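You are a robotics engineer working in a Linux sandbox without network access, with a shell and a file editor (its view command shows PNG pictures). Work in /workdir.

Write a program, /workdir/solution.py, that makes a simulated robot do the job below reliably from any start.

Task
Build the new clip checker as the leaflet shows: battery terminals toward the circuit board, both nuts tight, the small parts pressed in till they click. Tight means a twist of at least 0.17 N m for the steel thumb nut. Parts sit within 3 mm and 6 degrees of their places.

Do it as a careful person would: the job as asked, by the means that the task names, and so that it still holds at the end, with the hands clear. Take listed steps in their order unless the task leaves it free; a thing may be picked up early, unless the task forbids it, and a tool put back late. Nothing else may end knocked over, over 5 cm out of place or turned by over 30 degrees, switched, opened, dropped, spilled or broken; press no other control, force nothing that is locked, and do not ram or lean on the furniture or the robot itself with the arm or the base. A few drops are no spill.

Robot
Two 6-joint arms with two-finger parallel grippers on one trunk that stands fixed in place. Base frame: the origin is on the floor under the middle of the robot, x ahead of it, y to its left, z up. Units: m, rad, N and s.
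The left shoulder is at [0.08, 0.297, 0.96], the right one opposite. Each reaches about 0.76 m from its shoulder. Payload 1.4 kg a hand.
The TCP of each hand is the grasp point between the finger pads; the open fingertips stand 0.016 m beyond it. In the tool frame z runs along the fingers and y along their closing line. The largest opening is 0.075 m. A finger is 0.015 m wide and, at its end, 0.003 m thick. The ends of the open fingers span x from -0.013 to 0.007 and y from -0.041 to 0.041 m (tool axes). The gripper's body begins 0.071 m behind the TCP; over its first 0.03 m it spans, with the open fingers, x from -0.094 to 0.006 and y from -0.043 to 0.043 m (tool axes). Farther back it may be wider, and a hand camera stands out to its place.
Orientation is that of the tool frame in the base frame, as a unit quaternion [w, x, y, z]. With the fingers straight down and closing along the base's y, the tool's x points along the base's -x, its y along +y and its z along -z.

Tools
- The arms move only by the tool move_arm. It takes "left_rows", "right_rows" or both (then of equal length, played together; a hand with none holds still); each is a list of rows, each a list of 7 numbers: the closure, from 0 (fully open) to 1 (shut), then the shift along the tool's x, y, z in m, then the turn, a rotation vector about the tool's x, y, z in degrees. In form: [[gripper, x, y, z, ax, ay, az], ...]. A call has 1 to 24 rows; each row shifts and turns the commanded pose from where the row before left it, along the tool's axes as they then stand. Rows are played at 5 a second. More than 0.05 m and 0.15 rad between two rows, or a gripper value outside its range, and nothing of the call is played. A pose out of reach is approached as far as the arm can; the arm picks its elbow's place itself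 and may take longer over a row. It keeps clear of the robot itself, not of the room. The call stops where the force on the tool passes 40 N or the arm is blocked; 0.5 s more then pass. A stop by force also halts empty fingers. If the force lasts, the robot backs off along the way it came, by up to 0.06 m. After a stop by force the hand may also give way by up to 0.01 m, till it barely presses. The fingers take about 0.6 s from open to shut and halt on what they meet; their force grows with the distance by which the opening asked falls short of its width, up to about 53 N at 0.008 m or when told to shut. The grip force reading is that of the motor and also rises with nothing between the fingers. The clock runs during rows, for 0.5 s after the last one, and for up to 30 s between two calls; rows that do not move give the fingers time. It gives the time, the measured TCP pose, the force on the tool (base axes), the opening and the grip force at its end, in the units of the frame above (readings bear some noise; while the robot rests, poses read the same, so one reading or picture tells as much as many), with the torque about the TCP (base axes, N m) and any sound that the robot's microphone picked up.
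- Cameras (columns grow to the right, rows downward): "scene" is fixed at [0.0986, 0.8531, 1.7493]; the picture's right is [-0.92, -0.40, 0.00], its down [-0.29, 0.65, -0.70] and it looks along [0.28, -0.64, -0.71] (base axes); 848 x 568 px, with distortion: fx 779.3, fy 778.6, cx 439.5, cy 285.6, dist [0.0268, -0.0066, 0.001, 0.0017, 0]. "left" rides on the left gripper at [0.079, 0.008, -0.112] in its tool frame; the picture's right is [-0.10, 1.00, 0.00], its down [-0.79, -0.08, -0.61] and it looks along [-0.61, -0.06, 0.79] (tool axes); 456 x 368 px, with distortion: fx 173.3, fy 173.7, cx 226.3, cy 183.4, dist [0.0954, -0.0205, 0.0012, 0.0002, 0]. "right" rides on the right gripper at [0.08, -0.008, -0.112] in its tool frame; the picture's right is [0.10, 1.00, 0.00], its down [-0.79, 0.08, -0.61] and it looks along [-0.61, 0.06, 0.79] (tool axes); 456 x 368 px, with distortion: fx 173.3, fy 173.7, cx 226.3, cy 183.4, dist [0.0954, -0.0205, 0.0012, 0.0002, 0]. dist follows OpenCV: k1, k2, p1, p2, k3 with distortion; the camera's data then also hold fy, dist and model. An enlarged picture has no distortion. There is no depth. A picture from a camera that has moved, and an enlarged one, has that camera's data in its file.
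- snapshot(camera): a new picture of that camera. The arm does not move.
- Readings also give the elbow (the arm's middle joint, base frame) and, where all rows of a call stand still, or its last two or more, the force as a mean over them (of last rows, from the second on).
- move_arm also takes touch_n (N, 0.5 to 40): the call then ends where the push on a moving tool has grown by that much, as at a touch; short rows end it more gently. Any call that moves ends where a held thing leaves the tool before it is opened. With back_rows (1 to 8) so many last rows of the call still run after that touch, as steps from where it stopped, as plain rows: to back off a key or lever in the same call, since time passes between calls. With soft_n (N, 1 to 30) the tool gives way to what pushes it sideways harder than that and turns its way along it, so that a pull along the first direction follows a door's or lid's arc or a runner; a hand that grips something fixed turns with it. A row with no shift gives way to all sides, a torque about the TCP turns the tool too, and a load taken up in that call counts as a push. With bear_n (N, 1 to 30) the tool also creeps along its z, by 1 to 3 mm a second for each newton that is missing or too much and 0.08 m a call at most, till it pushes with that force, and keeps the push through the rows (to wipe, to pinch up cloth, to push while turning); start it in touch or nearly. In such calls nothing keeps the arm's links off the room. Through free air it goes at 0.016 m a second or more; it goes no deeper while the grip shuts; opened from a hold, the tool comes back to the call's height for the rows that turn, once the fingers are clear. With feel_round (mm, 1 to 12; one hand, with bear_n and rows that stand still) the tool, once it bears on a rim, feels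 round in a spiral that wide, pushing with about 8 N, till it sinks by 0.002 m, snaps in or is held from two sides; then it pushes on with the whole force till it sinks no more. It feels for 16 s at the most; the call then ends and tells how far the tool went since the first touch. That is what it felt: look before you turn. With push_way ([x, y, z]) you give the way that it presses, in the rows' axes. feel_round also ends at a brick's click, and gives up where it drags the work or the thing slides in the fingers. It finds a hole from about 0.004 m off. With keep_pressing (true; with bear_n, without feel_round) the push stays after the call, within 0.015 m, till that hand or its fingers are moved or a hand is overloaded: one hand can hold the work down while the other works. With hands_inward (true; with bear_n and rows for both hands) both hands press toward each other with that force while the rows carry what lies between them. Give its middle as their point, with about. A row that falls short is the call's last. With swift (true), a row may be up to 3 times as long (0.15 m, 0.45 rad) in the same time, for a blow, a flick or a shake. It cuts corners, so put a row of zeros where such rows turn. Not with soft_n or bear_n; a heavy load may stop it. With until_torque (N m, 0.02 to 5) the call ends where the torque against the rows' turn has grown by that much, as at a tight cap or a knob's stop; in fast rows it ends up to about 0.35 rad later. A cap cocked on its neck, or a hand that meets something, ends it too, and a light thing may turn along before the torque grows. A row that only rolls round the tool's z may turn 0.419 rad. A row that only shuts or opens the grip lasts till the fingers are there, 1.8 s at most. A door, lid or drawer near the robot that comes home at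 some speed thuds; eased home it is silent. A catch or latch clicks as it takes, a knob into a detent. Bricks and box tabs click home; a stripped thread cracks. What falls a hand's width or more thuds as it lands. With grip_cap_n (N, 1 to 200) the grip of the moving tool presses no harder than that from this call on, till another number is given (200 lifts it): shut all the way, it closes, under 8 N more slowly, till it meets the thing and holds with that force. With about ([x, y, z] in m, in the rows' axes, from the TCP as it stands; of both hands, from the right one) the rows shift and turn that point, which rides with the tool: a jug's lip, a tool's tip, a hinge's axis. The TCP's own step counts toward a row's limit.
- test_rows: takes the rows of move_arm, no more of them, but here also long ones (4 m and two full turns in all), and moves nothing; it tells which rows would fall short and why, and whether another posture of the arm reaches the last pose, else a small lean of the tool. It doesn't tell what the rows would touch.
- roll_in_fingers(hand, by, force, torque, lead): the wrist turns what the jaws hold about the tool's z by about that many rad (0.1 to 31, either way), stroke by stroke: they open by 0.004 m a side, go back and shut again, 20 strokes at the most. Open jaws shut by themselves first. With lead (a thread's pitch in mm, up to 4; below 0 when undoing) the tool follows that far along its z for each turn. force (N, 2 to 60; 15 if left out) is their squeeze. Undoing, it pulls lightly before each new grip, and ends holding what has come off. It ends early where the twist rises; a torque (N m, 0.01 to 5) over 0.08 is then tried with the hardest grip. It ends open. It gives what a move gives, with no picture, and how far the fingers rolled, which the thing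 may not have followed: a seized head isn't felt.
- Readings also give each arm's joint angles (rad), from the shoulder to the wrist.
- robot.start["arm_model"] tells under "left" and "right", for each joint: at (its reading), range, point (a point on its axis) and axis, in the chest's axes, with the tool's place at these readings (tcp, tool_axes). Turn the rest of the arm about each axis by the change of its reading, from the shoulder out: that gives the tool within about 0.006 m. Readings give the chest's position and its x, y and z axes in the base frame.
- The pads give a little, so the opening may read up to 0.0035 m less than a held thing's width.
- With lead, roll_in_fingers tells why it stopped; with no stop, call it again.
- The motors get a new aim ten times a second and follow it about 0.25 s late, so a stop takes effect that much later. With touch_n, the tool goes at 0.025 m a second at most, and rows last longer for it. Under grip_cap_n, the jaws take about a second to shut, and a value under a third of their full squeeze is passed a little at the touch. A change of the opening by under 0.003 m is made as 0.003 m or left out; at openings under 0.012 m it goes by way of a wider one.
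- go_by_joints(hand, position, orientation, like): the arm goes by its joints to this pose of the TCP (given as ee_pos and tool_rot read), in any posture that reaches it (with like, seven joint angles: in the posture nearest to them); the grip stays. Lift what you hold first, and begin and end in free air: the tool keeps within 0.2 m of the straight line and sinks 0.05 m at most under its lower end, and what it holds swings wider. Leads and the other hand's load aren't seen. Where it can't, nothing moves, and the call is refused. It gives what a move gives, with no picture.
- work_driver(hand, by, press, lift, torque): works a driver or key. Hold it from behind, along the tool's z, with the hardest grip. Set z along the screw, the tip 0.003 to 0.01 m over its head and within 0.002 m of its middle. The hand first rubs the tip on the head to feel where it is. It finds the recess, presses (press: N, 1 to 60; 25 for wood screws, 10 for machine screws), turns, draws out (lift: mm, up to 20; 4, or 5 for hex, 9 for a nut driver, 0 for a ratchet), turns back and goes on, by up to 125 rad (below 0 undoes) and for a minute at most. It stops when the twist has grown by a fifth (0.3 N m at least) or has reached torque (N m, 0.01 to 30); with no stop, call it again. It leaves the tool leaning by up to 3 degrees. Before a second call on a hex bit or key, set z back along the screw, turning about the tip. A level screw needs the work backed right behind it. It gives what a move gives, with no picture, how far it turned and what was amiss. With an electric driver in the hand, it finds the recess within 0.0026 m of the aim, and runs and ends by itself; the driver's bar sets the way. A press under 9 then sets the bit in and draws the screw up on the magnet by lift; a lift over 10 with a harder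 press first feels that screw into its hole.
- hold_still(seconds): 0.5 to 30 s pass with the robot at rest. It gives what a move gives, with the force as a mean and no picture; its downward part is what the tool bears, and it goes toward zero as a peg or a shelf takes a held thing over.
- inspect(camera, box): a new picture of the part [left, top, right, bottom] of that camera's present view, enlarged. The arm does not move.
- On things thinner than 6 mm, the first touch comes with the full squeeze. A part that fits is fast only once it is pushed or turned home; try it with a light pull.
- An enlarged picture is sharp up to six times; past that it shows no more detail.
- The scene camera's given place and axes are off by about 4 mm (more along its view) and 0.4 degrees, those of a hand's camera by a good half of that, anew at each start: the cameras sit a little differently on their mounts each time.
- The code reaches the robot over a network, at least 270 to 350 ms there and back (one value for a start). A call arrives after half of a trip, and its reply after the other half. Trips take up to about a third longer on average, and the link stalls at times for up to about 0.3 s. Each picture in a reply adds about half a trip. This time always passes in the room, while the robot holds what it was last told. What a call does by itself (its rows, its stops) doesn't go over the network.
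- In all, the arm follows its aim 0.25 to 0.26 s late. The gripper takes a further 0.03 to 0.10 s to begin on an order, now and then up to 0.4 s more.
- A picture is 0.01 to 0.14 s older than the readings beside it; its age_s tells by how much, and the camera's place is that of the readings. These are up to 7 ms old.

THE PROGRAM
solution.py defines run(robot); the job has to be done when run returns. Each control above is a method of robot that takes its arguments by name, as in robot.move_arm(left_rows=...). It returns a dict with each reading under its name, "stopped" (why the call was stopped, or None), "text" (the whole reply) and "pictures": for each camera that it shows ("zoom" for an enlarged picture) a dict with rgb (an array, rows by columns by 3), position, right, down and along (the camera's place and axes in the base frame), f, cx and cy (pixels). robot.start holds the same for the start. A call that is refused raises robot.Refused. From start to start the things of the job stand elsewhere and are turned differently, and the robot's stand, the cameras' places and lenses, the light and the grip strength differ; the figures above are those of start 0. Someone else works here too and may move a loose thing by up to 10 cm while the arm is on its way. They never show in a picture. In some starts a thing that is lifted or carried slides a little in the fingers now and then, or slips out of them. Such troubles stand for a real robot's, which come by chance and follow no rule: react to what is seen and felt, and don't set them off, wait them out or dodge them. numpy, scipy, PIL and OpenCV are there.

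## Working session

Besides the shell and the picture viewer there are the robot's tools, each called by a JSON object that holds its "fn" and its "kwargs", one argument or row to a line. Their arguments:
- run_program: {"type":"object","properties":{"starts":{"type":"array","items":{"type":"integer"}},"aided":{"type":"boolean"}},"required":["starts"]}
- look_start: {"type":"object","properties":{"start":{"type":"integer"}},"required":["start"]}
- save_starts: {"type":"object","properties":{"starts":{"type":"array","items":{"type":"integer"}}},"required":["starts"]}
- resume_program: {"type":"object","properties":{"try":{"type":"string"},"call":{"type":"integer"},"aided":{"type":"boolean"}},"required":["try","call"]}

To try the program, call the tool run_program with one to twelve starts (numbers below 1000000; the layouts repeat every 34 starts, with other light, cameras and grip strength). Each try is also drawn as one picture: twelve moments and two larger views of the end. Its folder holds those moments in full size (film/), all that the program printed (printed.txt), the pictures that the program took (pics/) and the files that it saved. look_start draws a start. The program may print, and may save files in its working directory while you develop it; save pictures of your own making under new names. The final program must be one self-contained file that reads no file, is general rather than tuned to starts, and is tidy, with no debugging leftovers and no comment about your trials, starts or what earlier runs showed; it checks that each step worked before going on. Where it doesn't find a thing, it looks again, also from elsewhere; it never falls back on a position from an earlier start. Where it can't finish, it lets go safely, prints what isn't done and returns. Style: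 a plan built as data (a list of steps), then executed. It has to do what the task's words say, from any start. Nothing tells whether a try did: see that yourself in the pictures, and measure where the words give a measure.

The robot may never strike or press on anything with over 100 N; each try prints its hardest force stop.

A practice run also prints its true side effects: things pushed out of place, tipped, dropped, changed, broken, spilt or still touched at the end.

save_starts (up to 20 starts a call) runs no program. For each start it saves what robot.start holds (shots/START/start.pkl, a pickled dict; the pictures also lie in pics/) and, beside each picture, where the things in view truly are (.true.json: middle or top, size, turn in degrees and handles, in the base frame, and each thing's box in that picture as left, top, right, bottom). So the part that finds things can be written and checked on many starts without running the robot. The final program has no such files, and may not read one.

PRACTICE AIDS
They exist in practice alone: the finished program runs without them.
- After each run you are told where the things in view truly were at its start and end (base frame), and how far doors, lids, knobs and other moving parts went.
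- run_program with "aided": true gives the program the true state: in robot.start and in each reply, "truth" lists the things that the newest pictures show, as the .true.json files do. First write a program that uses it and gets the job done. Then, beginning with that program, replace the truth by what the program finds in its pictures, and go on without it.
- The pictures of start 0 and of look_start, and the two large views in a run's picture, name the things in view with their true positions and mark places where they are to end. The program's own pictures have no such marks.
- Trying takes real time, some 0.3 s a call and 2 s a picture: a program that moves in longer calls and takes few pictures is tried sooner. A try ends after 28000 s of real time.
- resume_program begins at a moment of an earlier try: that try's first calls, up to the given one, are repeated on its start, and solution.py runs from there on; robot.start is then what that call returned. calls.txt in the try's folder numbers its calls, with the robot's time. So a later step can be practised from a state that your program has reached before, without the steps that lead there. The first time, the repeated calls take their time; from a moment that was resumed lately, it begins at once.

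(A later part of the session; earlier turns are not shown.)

```bash
cd /workdir; ls dev dev/src; wc -l dev/src/*; free -m
```

```text
dev:
__pycache__
build.py
cs.py
devtools.py
dv.py
ed.py
exp.py
fs.py
kin.py
leaflet.png
lg.sh
m1.py
m2.py
mock.py
models.py
mosaic.py
p_a.png
p_b.png
p_c.png
p_d.png
rect.py
sheet.py
sheet0.png
sheet1.png
sheet2.png
sheet3.png
sheet4.png
sol.py
src
sv.py
t1.py
t10.py
t11.py
t12.py
t13.py
t14.py
t15.py
t16.py
t17.py
t18.py
t19.py
t2.py
t20.py
t21.py
t22.py
t23.py
t24.py
t25.py
t26.py
t27.py
t28.py
t29.py
t3.py
t30.py
t31.py
t32.py
t33.py
t34.py
t35.py
t4.py
t5.py
t6.py
t7.py
t8.py
t9.py
tr.py
v.png
vis.py
x_build.py
x_feel.py
x_fric.py
x_nut.py
x_probe.py
x_survey.py
x_swing.py

dev/src:
a_geometry.py
b_shapes.py
c_pictures.py
d_arm.py
e_bench.py
f_moving.py
g_finding.py
h_grips.py
i_handling.py
j_building.py
k_plan.py
   88 dev/src/a_geometry.py
  129 dev/src/b_shapes.py
  238 dev/src/c_pictures.py
  271 dev/src/d_arm.py
  204 dev/src/e_bench.py
   97 dev/src/f_moving.py
  230 dev/src/g_finding.py
  212 dev/src/h_grips.py
  146 dev/src/i_handling.py
  163 dev/src/j_building.py
   46 dev/src/k_plan.py
 1824 total
               total        used        free      shared  buff/cache   available
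Mem:            3984         370        3151          13         693        3613
Swap:              0           0           0
```

```bash
cd /workdir/dev; cat src/a_*.py src/b_*.py src/c_*.py
```

```text
"""Builds the clip checker with a two-armed robot.

The hand cameras are calibrated on the case, the loose parts are found by fitting their shapes to picture edges,
and the steps of PLAN are carried out one by one: look, plan a grip, move the part, and look again.
"""
import itertools
from contextlib import suppress
from dataclasses import dataclass, field
from functools import cached_property, lru_cache

import cv2
import numpy as np
from scipy.optimize import least_squares
from scipy.spatial.transform import Rotation

MM = 1e-3
DEG = np.pi / 180
UP = np.array([0.0, 0.0, 1.0])
inv, norm = np.linalg.inv, np.linalg.norm


class Trouble(Exception):
    """Something did not go as planned; the step looks again and goes on from what it sees."""


class Hopeless(Exception):
    """A step cannot be done."""


# ---------------------------------------------------------------- Poses

def rot(axis, angle):
    angle = np.asarray(angle, float)
    j, k = (axis + 1) % 3, (axis + 2) % 3
    R = np.zeros(angle.shape + (3, 3))
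    R[..., axis, axis] = 1
    R[..., j, j] = R[..., k, k] = np.cos(angle)
    R[..., k, j], R[..., j, k] = np.sin(angle), -np.sin(angle)
    return R


def pose(R=np.eye(3), p=(0, 0, 0)):
    R, p = np.asarray(R, float), np.asarray(p, float)
    T = np.zeros(np.broadcast_shapes(R.shape[:-2], p.shape[:-1]) + (4, 4))
    T[..., :3, :3], T[..., :3, 3], T[..., 3, 3] = R, p, 1
    return T


def shift(x=0.0, y=0.0, z=0.0):
    return pose(p=np.stack(np.broadcast_arrays(x, y, z), -1))


def move(T, points):
    return points @ np.swapaxes(T[..., :3, :3], -1, -2) + (T[:3, 3] if T.ndim == 2 else T[..., None, :3, 3])


def unit(v):
    return v / np.maximum(norm(v, axis=-1, keepdims=True), 1e-12)


def turn_of(R):
    return Rotation.from_matrix(R[..., :3, :3]).as_rotvec()


def nudge(T, x):
    """Shifts a pose by x[:3] and turns it about its own origin by x[3:], both in the outer axes."""
    return pose(Rotation.from_rotvec(x[..., 3:]).as_matrix() @ T[..., :3, :3], T[..., :3, 3] + x[..., :3])


def offset(A, B):
    """The nudge that leads from pose A to pose B."""
    turn = turn_of(B[..., :3, :3] @ np.swapaxes(A[..., :3, :3], -1, -2))
    return np.concatenate([B[..., :3, 3] - A[..., :3, 3], turn], -1)


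def swing(a, b):
    """The smallest turn that takes the direction a into b, as a rotation vector."""
    axis = np.cross(a, b)
    return unit(axis) * np.arctan2(norm(axis), a @ b)


def grid(*axes):
    return np.stack(np.meshgrid(*axes, indexing='ij'), -1).reshape(-1, len(axes))


def deviation(shifts, turns):
    """A pose's uncertainty from millimetres and degrees, each one number or three."""
    return np.r_[np.ones(3) * shifts * MM, np.ones(3) * turns * DEG]
# ---------------------------------------------------------------- Shapes (all sizes in mm)

def turned(profile, x=0, y=0, z=0, sides=24):
    """Rings of a round body from (radius, height) pairs, listed from below outward and up."""
    a = np.arange(sides) * 2 * np.pi / sides
    return MM * np.array([np.c_[x + r * np.cos(a), y + r * np.sin(a), z + h + 0 * a] for r, h in profile])


def boxed(length, width, profile, x=0, y=0, z=0):
    """Rings of a box from (inset, height) pairs; an inset of None closes the face."""
    corners = np.array([[1, 1], [-1, 1], [-1, -1], [1, -1]])
    halves = [(0, 0) if inset is None else (length / 2 - inset, width / 2 - inset) for inset, _ in profile]
    return MM * np.array([np.c_[corners * half + (x, y), [z + h] * 4] for half, (_, h) in zip(halves, profile)])


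def round_socket(outer, inner, floor, top, x, y):
    return turned([(outer, floor), (outer, top), (inner + 0.9, top), (inner, top - 1), (inner, floor)], x, y)


def box_socket(length, width, wall, floor, top, x, y, chamfer=0.9):
    profile = [(0, floor), (0, top), (wall - chamfer, top), (wall, top - 1.1 * chamfer), (wall, floor)]
    return boxed(length, width, profile, x, y)


def block(length, width, height, foot, top=0.0, x=0):
    """A box about its middle, with chamfers at its foot and its top."""
    profile = [(None, 0), (foot, 0), (0, foot), (0, height - top)] + [(top, height)] * (top > 0) + [(None, height)]
    return boxed(length, width, profile, x, z=-height / 2)


class Shape:
    """A body made of lofted rings, as faces that hide things and edges that can be seen."""

    def __init__(self, *lofts):
        self.lofts, quads, normals, edges = lofts, [], [], []
        for rings in lofts:
            after = np.roll(rings, -1, 1)
            quad = np.stack([rings[:-1], after[:-1], after[1:], rings[1:]], 2)
            n = unit(np.cross(quad[:, :, 2] - quad[:, :, 0], quad[:, :, 3] - quad[:, :, 1]))
            border = np.zeros(rings.shape[:2] + (1,))
            border[[0, -1]] = 1
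            edges.append(np.concatenate([rings, after, np.r_[n[:1], n], np.r_[n, n[-1:]], border], 2))
            edges.append(np.concatenate([rings[:-1], rings[1:], n, np.roll(n, 1, 1), 0 * border[1:]], 2))
            quads.append(quad.reshape(-1, 4, 3))
            normals.append(n.reshape(-1, 3))
        self.quads, self.normals = np.concatenate(quads), np.concatenate(normals)
        e = np.concatenate([edge.reshape(-1, 13) for edge in edges])
        bend = np.where(e[:, 12] > 0, 0, np.sum(e[:, 6:9] * e[:, 9:12], 1))
        keep = (norm(e[:, 3:6] - e[:, :3], axis=1) > 1e-5) & (bend < 0.9999)
        self.ends, self.sides = e[keep, :6].reshape(-1, 2, 3), e[keep, 6:12].reshape(-1, 2, 3)
        self.sharp = bend[keep] < 0.8
        self.points = np.unique(self.quads.reshape(-1, 3).round(6), axis=0)
        self.low, self.high = self.points.min(0), self.points.max(0)
        self.radius = float(norm(self.points, axis=1).max())

    @cached_property
    def bulk(self):
        """Points that stand for the whole body in tests for room."""
        x, y = (np.linspace(a, b, int((b - a) / (9 * MM)) + 2) for a, b in zip(self.low[:2], self.high[:2]))
        return grid(x, y, [self.low[2], self.high[2]])

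    def front_faces(self, T):
        """The faces that look toward a camera at the origin, in its axes."""
        quads, normals = move(T, self.quads), self.normals @ T[:3, :3].T
        keep = (np.sum(normals * quads[:, 0], 1) < 0) & (quads[:, :, 2].min(1) > 4 * MM)
        return quads[keep], normals[keep]


STUD = [(6, 4), (6, 38), (3, 38), (3, 53), (2, 54), (0, 54)]
PEG = [(5.5, 4), (5.5, 10), (3, 10), (3, 16), (1.6, 19), (0, 19)]
STANDOFF = [(5.5, 4), (5.5, 10), (0, 10)]
CASE = Shape(boxed(160, 120, [(0, 0), (0, 38), (3, 38), (3, 4), (None, 4)]),
             box_socket(55.5, 35.8, 2.05, 4, 7, -35, 26, 1.35), box_socket(54, 31.7, 2.05, 4, 7, -35, -26, 1.35),
             turned(PEG, 15, 36), turned(PEG, 43, -36), turned(STANDOFF, 51, 36), turned(STANDOFF, 11, -36),
             turned(STUD, -70, 12), turned(STUD, 70, 12))
BOARD = Shape(boxed(56, 88, [(None, 0), (0, 0), (0, 2), (None, 2)]),
              turned([(3.4, 2), (3.4, 0)], -16, 36), turned([(3.4, 2), (3.4, 0)], 12, -36),
              boxed(14.8, 21.8, [(0, 2), (0, 18.6), (None, 18.6)], -13.6, 0),
              box_socket(19.8, 23.8, 1.95, 2, 7, 14, 21), round_socket(11.5, 8.45, 2, 7, 14, -14.1))
PANEL = Shape(boxed(160, 120, [(None, 0), (0, 0), (0, 3.5), (None, 3.5)]),
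              *[turned([(3.55, 3.5), (3.55, 0)], x, 12) for x in (-70, 70)],
              box_socket(37.8, 35.7, 3.45, 3.5, 14.6, -25, 18), box_socket(28.75, 21.65, 2.9, 3.5, 8.6, -35, -37),
              *[round_socket(10.4, 7.45, 3.5, 8.6, 22, y) for y in (40, 12, -16)],
              round_socket(12.45, 9.45, 3.5, 8.6, 19, -43))
BATTERY = Shape(block(46, 26, 17, 0.85, 0.85, x=-1.5),
                *[turned([(3.1, 21.5), (3.1, 24.5), (0, 24.5)], y, sides=16)[..., [2, 0, 1]] for y in (-6.3, 6.3)])
GOLD_BAND = grid([10, 21.5], [-13, 13], [-7.5, 7.5]) * MM
BALLAST = Shape(block(50, 30, 16, 0.8, 0.8))
RELAY = Shape(block(15, 19, 18, 1))
NEST = Shape(np.r_[block(30, 28, 22.6, 0.8)[:-1], boxed(11.7, 9, [(0, 11.3), (0, -1.2), (None, -1.2)])])
ROCKER_TOP = [boxed(9, 10.8, [(0, 6), (0, 6.9), (None, 6.9)], x) for x in (-4.5, 4.5)]
for half in ROCKER_TOP:
    half[1:, :, 2] += abs(half[1:, :, 0]) * 0.21
ROCKER = Shape(block(22, 15, 15, 1) - 1.5 * MM * UP, *ROCKER_TOP)
BUZZER = Shape(turned([(0, 0), (7.1, 0), (8, 1), (8, 16), (1.6, 16), (1.6, 16.2), (0, 16.2)], z=-8))
KEY = Shape(turned([(0, 0), (8, 0), (9, 1), (9, 16), (8, 17), (0, 17)], z=-8.5))
LENS = Shape(turned([(0, 0), (6.1, 0), (7, 0.9), (7, 13.8), (5.8, 16.3), (3.6, 17.4), (0, 18)], z=-9))
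NUT = Shape(turned([(3.25, 0.8), (4.1, 0), (7, 0), (7, 4), (11.4, 4), (12.2, 5), (12.2, 13), (11.4, 14), (3.25, 14),
                    (3.25, 0.8)], z=-7))

# A finger's cross-sections in the tool frame: z, back x, front x, inner y and outer y from the pad.
FINGER = np.array([[-62, -94, 8, 3.3, 27.5], [-48, -64, 7.7, 2.6, 21.8], [-33, -46.5, 7.4, 1.9, 15.7],
                   [-11, -28.2, 7, 0.75, 7.4], [16, -5.5, 6.5, 0.15, 3]])
FINGERTIP, WIDEST = 16 * MM, 75 * MM


def fingers(opening):
    lofts = []
    for side in (-1, 1):
        rings = [boxed(front - back, outer - inner, [(0, z)], (front + back) / 2,
                       side * (opening / MM + inner + outer) / 2)[0] for z, back, front, inner, outer in FINGER]
        lofts.append(np.array(rings + [np.tile(rings[-1].mean(0), (4, 1))]))
    return Shape(*lofts)


@lru_cache(None)
def hand_points(opening):
    """Points on the fingers' ends, and on the rest of the hand with its camera, for an opening in whole mm."""
    def section(z, count):
        back, front, inner, outer = (np.interp(z, FINGER[:, 0], column) for column in FINGER.T[1:])
        y = opening / 2 + np.array([inner, outer])
        return grid(np.linspace(back, front, count), np.r_[y, -y], [z])

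    ends = [section(z, 5 + (16 - z) // 4) for z in (16, 13, 10, 6, 2, -3, -8, -14)]
    rest = [section(z, 9) for z in (-22, -30, -38, -46, -54, -62)]
    rest.append(grid(np.linspace(-94, 6, 10), np.linspace(-1, 1, 9) * max(43, opening / 2 + 28), [-66, -90]))
    rest.append(grid([68, 84, 100], [-22, -8, 8, 22], [-98, -130]))
    rest.append(grid([-90, -74, -44, -14, 14, 40], [-28, 0, 28], [-112]))
    return np.concatenate(ends) * MM, np.concatenate(rest) * MM
# ---------------------------------------------------------------- Fitting shapes to pictures

def covered(points, faces):
    """Which points (camera axes) lie behind one of the faces."""
    quads, normals = (np.concatenate(part) for part in zip(*faces))
    ray, flat = points[:, :2] / points[:, 2:], quads[..., :2] / quads[..., 2:]
    low, high = flat.min(1), flat.max(1)
    i, j = np.nonzero((ray[:, :1] > low[:, 0]) & (ray[:, :1] < high[:, 0])
                      & (ray[:, 1:] > low[:, 1]) & (ray[:, 1:] < high[:, 1]))
    side, rel = np.roll(flat, -1, 1)[j] - flat[j], ray[i, None] - flat[j]
    inside = (side[..., 0] * rel[..., 1] - side[..., 1] * rel[..., 0] <= 1e-14).all(1)
    behind = np.sum(normals[j] * (points[i] - quads[j, 0]), 1) < -0.1 * MM
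    return np.bincount(i[inside & behind], minlength=len(points)) > 0


class Picture:
    """An undistorted picture with its camera's pose and its colour gradients."""

    def __init__(self, rgb, f, centre, camera, white):
        self.rgb, self.f, self.centre, self.white = rgb, f, np.array(centre, float), white
        self.size = np.array(rgb.shape[1::-1])
        tone = cv2.GaussianBlur(np.log(rgb.astype(np.float32) + 25), (0, 0), 0.9)
        self.gx, self.gy = (cv2.Sobel(tone, cv2.CV_32F, d, 1 - d, scale=1 / 8) for d in (1, 0))
        self.products = [(a * b).sum(2) for a, b in ((self.gx, self.gx), (self.gy, self.gy), (self.gx, self.gy))]
        self.noise = max(float(np.median(np.sqrt(self.products[0] + self.products[1])[::4, ::4])), 0.003)
        self.maps = {}
        self.stand(camera)

    def stand(self, camera):
        self.camera, self.view, self.screens = camera, inv(camera), []

    def hide_behind(self, things):
        """Edges behind these shapes, each with its pose, are not looked for."""
        self.screens = [shape.front_faces(self.view @ T) for shape, T in things]

    def pixels(self, local):
        return local[..., :2] / local[..., 2:] * self.f + self.centre

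    def project(self, points):
        return self.pixels(move(self.view, points))

    def scale(self, point):
        """Pixels per metre at a point."""
        return self.f / max(move(self.view, point)[2], 0.05)

    def on_level(self, pixel, z):
        ray = self.camera[:3, :3] @ np.r_[(pixel - self.centre) / self.f, 1]
        return self.camera[:3, 3] + ray * (z - self.camera[2, 3]) / ray[2]

    def shows(self, point, border):
        """Whether a point is in plain view, with a border (m) round it."""
        local, rim = move(self.view, point), border * self.scale(point)
        px = self.pixels(local)
        return (local[2] > 0 and (px > rim).all() and (px < self.size - rim).all()
                and not (self.screens and covered(local[None], self.screens)[0]))

    def colour(self, points, percentile=50):
        """The colour within the outline of these points."""
        mask = np.zeros(self.rgb.shape[:2], np.uint8)
        cv2.fillConvexPoly(mask, cv2.convexHull(self.project(points).astype(np.int32)), 1)
        return np.percentile(self.rgb[mask > 0], percentile, axis=0) if mask.any() else self.white

    def tint(self, points):
        """How much redder and bluer than white the picture is there."""
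        level = np.log((self.colour(points) + 10) / (self.white + 10))
        return level[::2] - level[1]

    @cached_property
    def spots(self):
        """Points over the bench where edges of several directions come together: things may lie there."""
        scale = self.scale(self.on_level(self.size / 2, MAT))
        xx, yy, xy = self.products
        weight = (xx + yy) / (xx + yy + (3 * self.noise) ** 2) ** 2
        xx, yy, xy = (cv2.GaussianBlur(layer * weight, (0, 0), 5.5 * MM * scale) for layer in self.products)
        corner = ((xx + yy) / 2 - np.hypot((xx - yy) / 2, xy)) * scale
        rows, cols = np.nonzero((corner == cv2.dilate(corner, np.ones((13, 13)))) & (corner > 120))
        return [self.on_level(np.array(px), MAT + 5 * MM) for px in zip(cols, rows)]

    def outline(self, shape, T, spacing):
        """Points along the visible edges of a shape: in its own frame, as pixels, and their normals."""
        M = self.view @ T
        ends = move(M, shape.ends)
        front = np.einsum('eki,ei->ek', shape.sides @ M[:3, :3].T, ends[:, 0] + ends[:, 1]) < 0
        use = np.nonzero(np.where(shape.sharp, front[:, 0] | front[:, 1], front[:, 0] != front[:, 1])
                         & (ends[:, :, 2].min(1) > 0.01))[0]
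        flat = self.pixels(ends[use])
        along = flat[:, 1] - flat[:, 0]
        stops = np.r_[0, np.cumsum(np.minimum(norm(along, axis=1), 2000))]
        at = np.arange(spacing / 2, stops[-1], spacing)
        k = np.searchsorted(stops, at) - 1
        t = ((at - stops[k]) / (stops[k + 1] - stops[k]))[:, None]
        own = shape.ends[use[k], 0] * (1 - t) + shape.ends[use[k], 1] * t
        local = move(M, own)
        px = self.pixels(local)
        keep = np.nonzero(((px > 3) & (px < self.size - 4)).all(1))[0]
        keep = keep[~covered(local[keep], [shape.front_faces(M)] + self.screens)]
        return own[keep], px[keep], unit(along[k[keep]])[:, ::-1] * (1, -1)

    def strength(self, across, lengthwise):
        g = np.maximum(across - 0.7 * lengthwise, 0) ** 2
        return g / (g + (2.5 * self.noise) ** 2)

    def edges_near(self, px, normal, reach):
        """Offsets and strengths of the picture's edges along each normal."""
        steps = np.arange(-reach - 1, reach + 2)
        tangent = normal[:, ::-1] * (1, -1)
        gx = gy = 0
        for aside in (-1.5, 0, 1.5):
            at = (px[:, None] + steps[:, None] * normal[:, None] + aside * tangent[:, None]).astype(np.float32)
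            gx, gy = (g + cv2.remap(src, at, None, cv2.INTER_LINEAR) / 3 for g, src in ((gx, self.gx), (gy, self.gy)))
        nx, ny = normal.T[:, :, None, None].astype(np.float32)
        across, lengthwise = norm(gx * nx + gy * ny, axis=2), norm(gx * ny - gy * nx, axis=2)
        a, b, c = across[:, :-2], across[:, 1:-1], across[:, 2:]
        value = self.strength(b, lengthwise[:, 1:-1]) * ((b >= a) & (b > c)) * (0.6 + 0.4 * b / (b + 15 * self.noise))
        place = steps[1:-1] + np.clip((c - a) / np.maximum(4 * b - 2 * a - 2 * c, 1e-9), -0.5, 0.5)
        best = np.argsort(-value, 1)[:, :min(5, reach + 1)]
        return np.take_along_axis(place, best, 1), np.take_along_axis(value, best, 1)

    @cached_property
    def directed_edges(self):
        """Edge strength in each of eight directions."""
        xx, yy, xy = self.products
        angle = np.arange(8, dtype=np.float32)[:, None, None] * np.pi / 8
        c, s = np.cos(angle), np.sin(angle)
        across = np.maximum(xx * c * c + 2 * xy * c * s + yy * s * s, 0)
        value = self.strength(np.sqrt(across), 2.2 * np.sqrt(np.maximum(xx + yy - across, 0)))
        return [cv2.blur(layer, (3, 3)) for layer in value]

    def slide(self, shape, T, reach, cell):
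        """Slides a shape's outline by up to reach (m), in cells of so many pixels: the best worth and pose."""
        scale = self.scale(T[:3, 3])
        n = int(reach * scale / cell / 2) * 2 + 2
        if (cell, n) not in self.maps:
            maps = [cv2.blur(cv2.dilate(layer, np.ones((cell + 1 | 1,) * 2)), (cell | 1,) * 2)[::cell, ::cell]
                    for layer in self.directed_edges]
            maps = np.pad([m - 0.5 * cv2.blur(m, (15, 15)) - 0.15 for m in maps], ((0, 0), (n, n + 1), (n, n + 1)))
            self.maps = {(cell, n): np.lib.stride_tricks.sliding_window_view(maps, (2 * n + 1,) * 2, (1, 2))}
        spacing = max(cell * 1.5, shape.radius * scale / 16)
        _, px, normal = self.outline(shape, T, spacing)
        way = np.round(np.arctan2(normal[:, 1], normal[:, 0]) / np.pi * 8).astype(int) % 8
        col, row = np.round(px / cell).astype(int).T
        total = self.maps[cell, n][way, row, col].sum(0) * spacing / scale / MM
        row, col = np.unravel_index(np.argmax(total), total.shape)
        return total[row, col], pose(T[:3, :3], self.on_level(
            self.project(T[:3, 3]) + (np.array([col, row]) - n) * cell, T[2, 3]))


@dataclass
class Fit:
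    """A pose, the share of its visible edges that the pictures show, and the length of those edges in mm.

    slips tells by how many pixels each picture lies off, and strain how far the pose is from the expected one.
    """
    pose: np.ndarray
    share: float
    length: float
    slips: np.ndarray
    strain: float

    @property
    def worth(self):
        return (self.share - 0.2 - 0.006 * min(self.strain, 10)) * self.length


def refine(shape, T, pictures, spread, prior=None, reaches=(8, 4, 3), slack=0.01 * MM, axes=np.eye(3), slips=0.0):
    """Fits a shape's pose to the edges in pictures.

    spread is the prior's deviation along the given axes; slack is how far each camera's aim may be off.
    """
    prior = T if prior is None else prior
    scales = np.array([picture.scale(T[:3, 3]) for picture in pictures])
    both = np.kron(np.eye(2), axes)
    stiff = np.diag(np.r_[np.zeros(6), np.repeat((slack * scales) ** -2.0, 2)])
    stiff[:6, :6] = both @ np.diag(spread ** -2.0) @ both.T
    slips = slips + np.zeros((len(pictures), 2))

    def matches(reach):
        for k, picture in enumerate(pictures):
            spacing = max(2.5, min(shape.radius * scales[k], 300) / 36)
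            own, px, normal = picture.outline(shape, T, spacing)
            if len(own) > 5:
                yield k, spacing, own, px + slips[k], normal, *picture.edges_near(px + slips[k], normal, reach)

    for reach in reaches:
        found = list(matches(reach))
        for sigma, haste in zip(reach * np.array([0.5, 0.38, 0.29, 0.22]), (1.3, 1.3, 1.3, 1)):
            H, b = stiff.copy(), stiff @ np.r_[offset(T, prior), -slips.ravel()]
            for k, _, own, px, normal, places, values in found:
                lever = own @ T[:3, :3].T
                local = move(pictures[k].view, lever + T[:3, 3])
                g = np.c_[normal, -np.sum(normal * local[:, :2] / local[:, 2:], 1)] * pictures[k].f / local[:, 2:]
                g = g @ pictures[k].view[:3, :3]
                J = np.c_[g, np.cross(lever, g), np.zeros((len(g), slips.size))]
                J[:, 6 + 2 * k:8 + 2 * k] = normal
                miss = places - np.sum((pictures[k].pixels(local) + slips[k] - px) * normal, 1)[:, None]
                like = values * np.exp(-0.5 * (miss / sigma) ** 2)
                weight = like / (like.sum(1, keepdims=True) + 0.12) / (4 * sigma ** 2)
                H += J.T @ (J * weight.sum(1)[:, None])
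                b += J.T @ np.sum(weight * miss, 1)
            step = haste * np.linalg.solve(H, b)
            T, slips = nudge(T, step[:6]), slips + step[6:].reshape(-1, 2)
    seen = length = 0.0
    for k, spacing, own, _, _, places, values in matches(3):
        piece = spacing / scales[k] / MM / len(pictures)
        seen += (values * np.exp(-0.5 * (places / 1.1) ** 2)).max(1).sum() * piece
        length += len(own) * piece
    return Fit(T, seen / max(length, 1e-9), length, slips, offset(T, prior) @ stiff[:6, :6] @ offset(T, prior))


def best_of(fits):
    return max(fits, key=lambda fit: fit.worth)


def polish(shape, fit, pictures, spread, jolt, tries, prior=None, **options):
    """Fits again from jolted poses, to get out of a match with the wrong one of two near edges."""
    prior = fit.pose if prior is None else prior
    axes = np.kron(np.eye(2), options.get('axes', np.eye(3)))
    for x in np.random.default_rng(0).normal(size=(tries, 6)) * jolt:
        start = nudge(fit.pose, axes @ x)
        fit = best_of([fit, refine(shape, start, pictures, spread, prior, slips=fit.slips, **options)])
    return fit


def locate(shape, guesses, pictures, reach, spread, keep, **options):
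    """Slides each guessed pose over the pictures and refines the most promising ones. Gives the best fit."""
    first = pictures[0]
    cell = int(np.clip(round(first.scale(guesses[0][:3, 3]) * (0.7 * MM + shape.radius * 0.025)), 2, 5))
    leaders = sorted((first.slide(shape, T, reach, cell) for T in guesses), key=lambda slid: -slid[0])
    starts = []
    for worth, T in leaders[:keep * len(pictures)]:
        slips = [(0, 0)]
        for picture in pictures[1:]:
            more, there = picture.slide(shape, T, 6 * MM, cell)
            worth += more
            slips.append(picture.project(there[:3, 3]) - picture.project(T[:3, 3]))
        starts.append((worth, T, np.array(slips)))
    return best_of(refine(shape, T, pictures, spread, reaches=(2 * cell + 3, cell + 2, 3), slips=slips, **options)
                   for _, T, slips in sorted(starts, key=lambda start: -start[0])[:keep])
```

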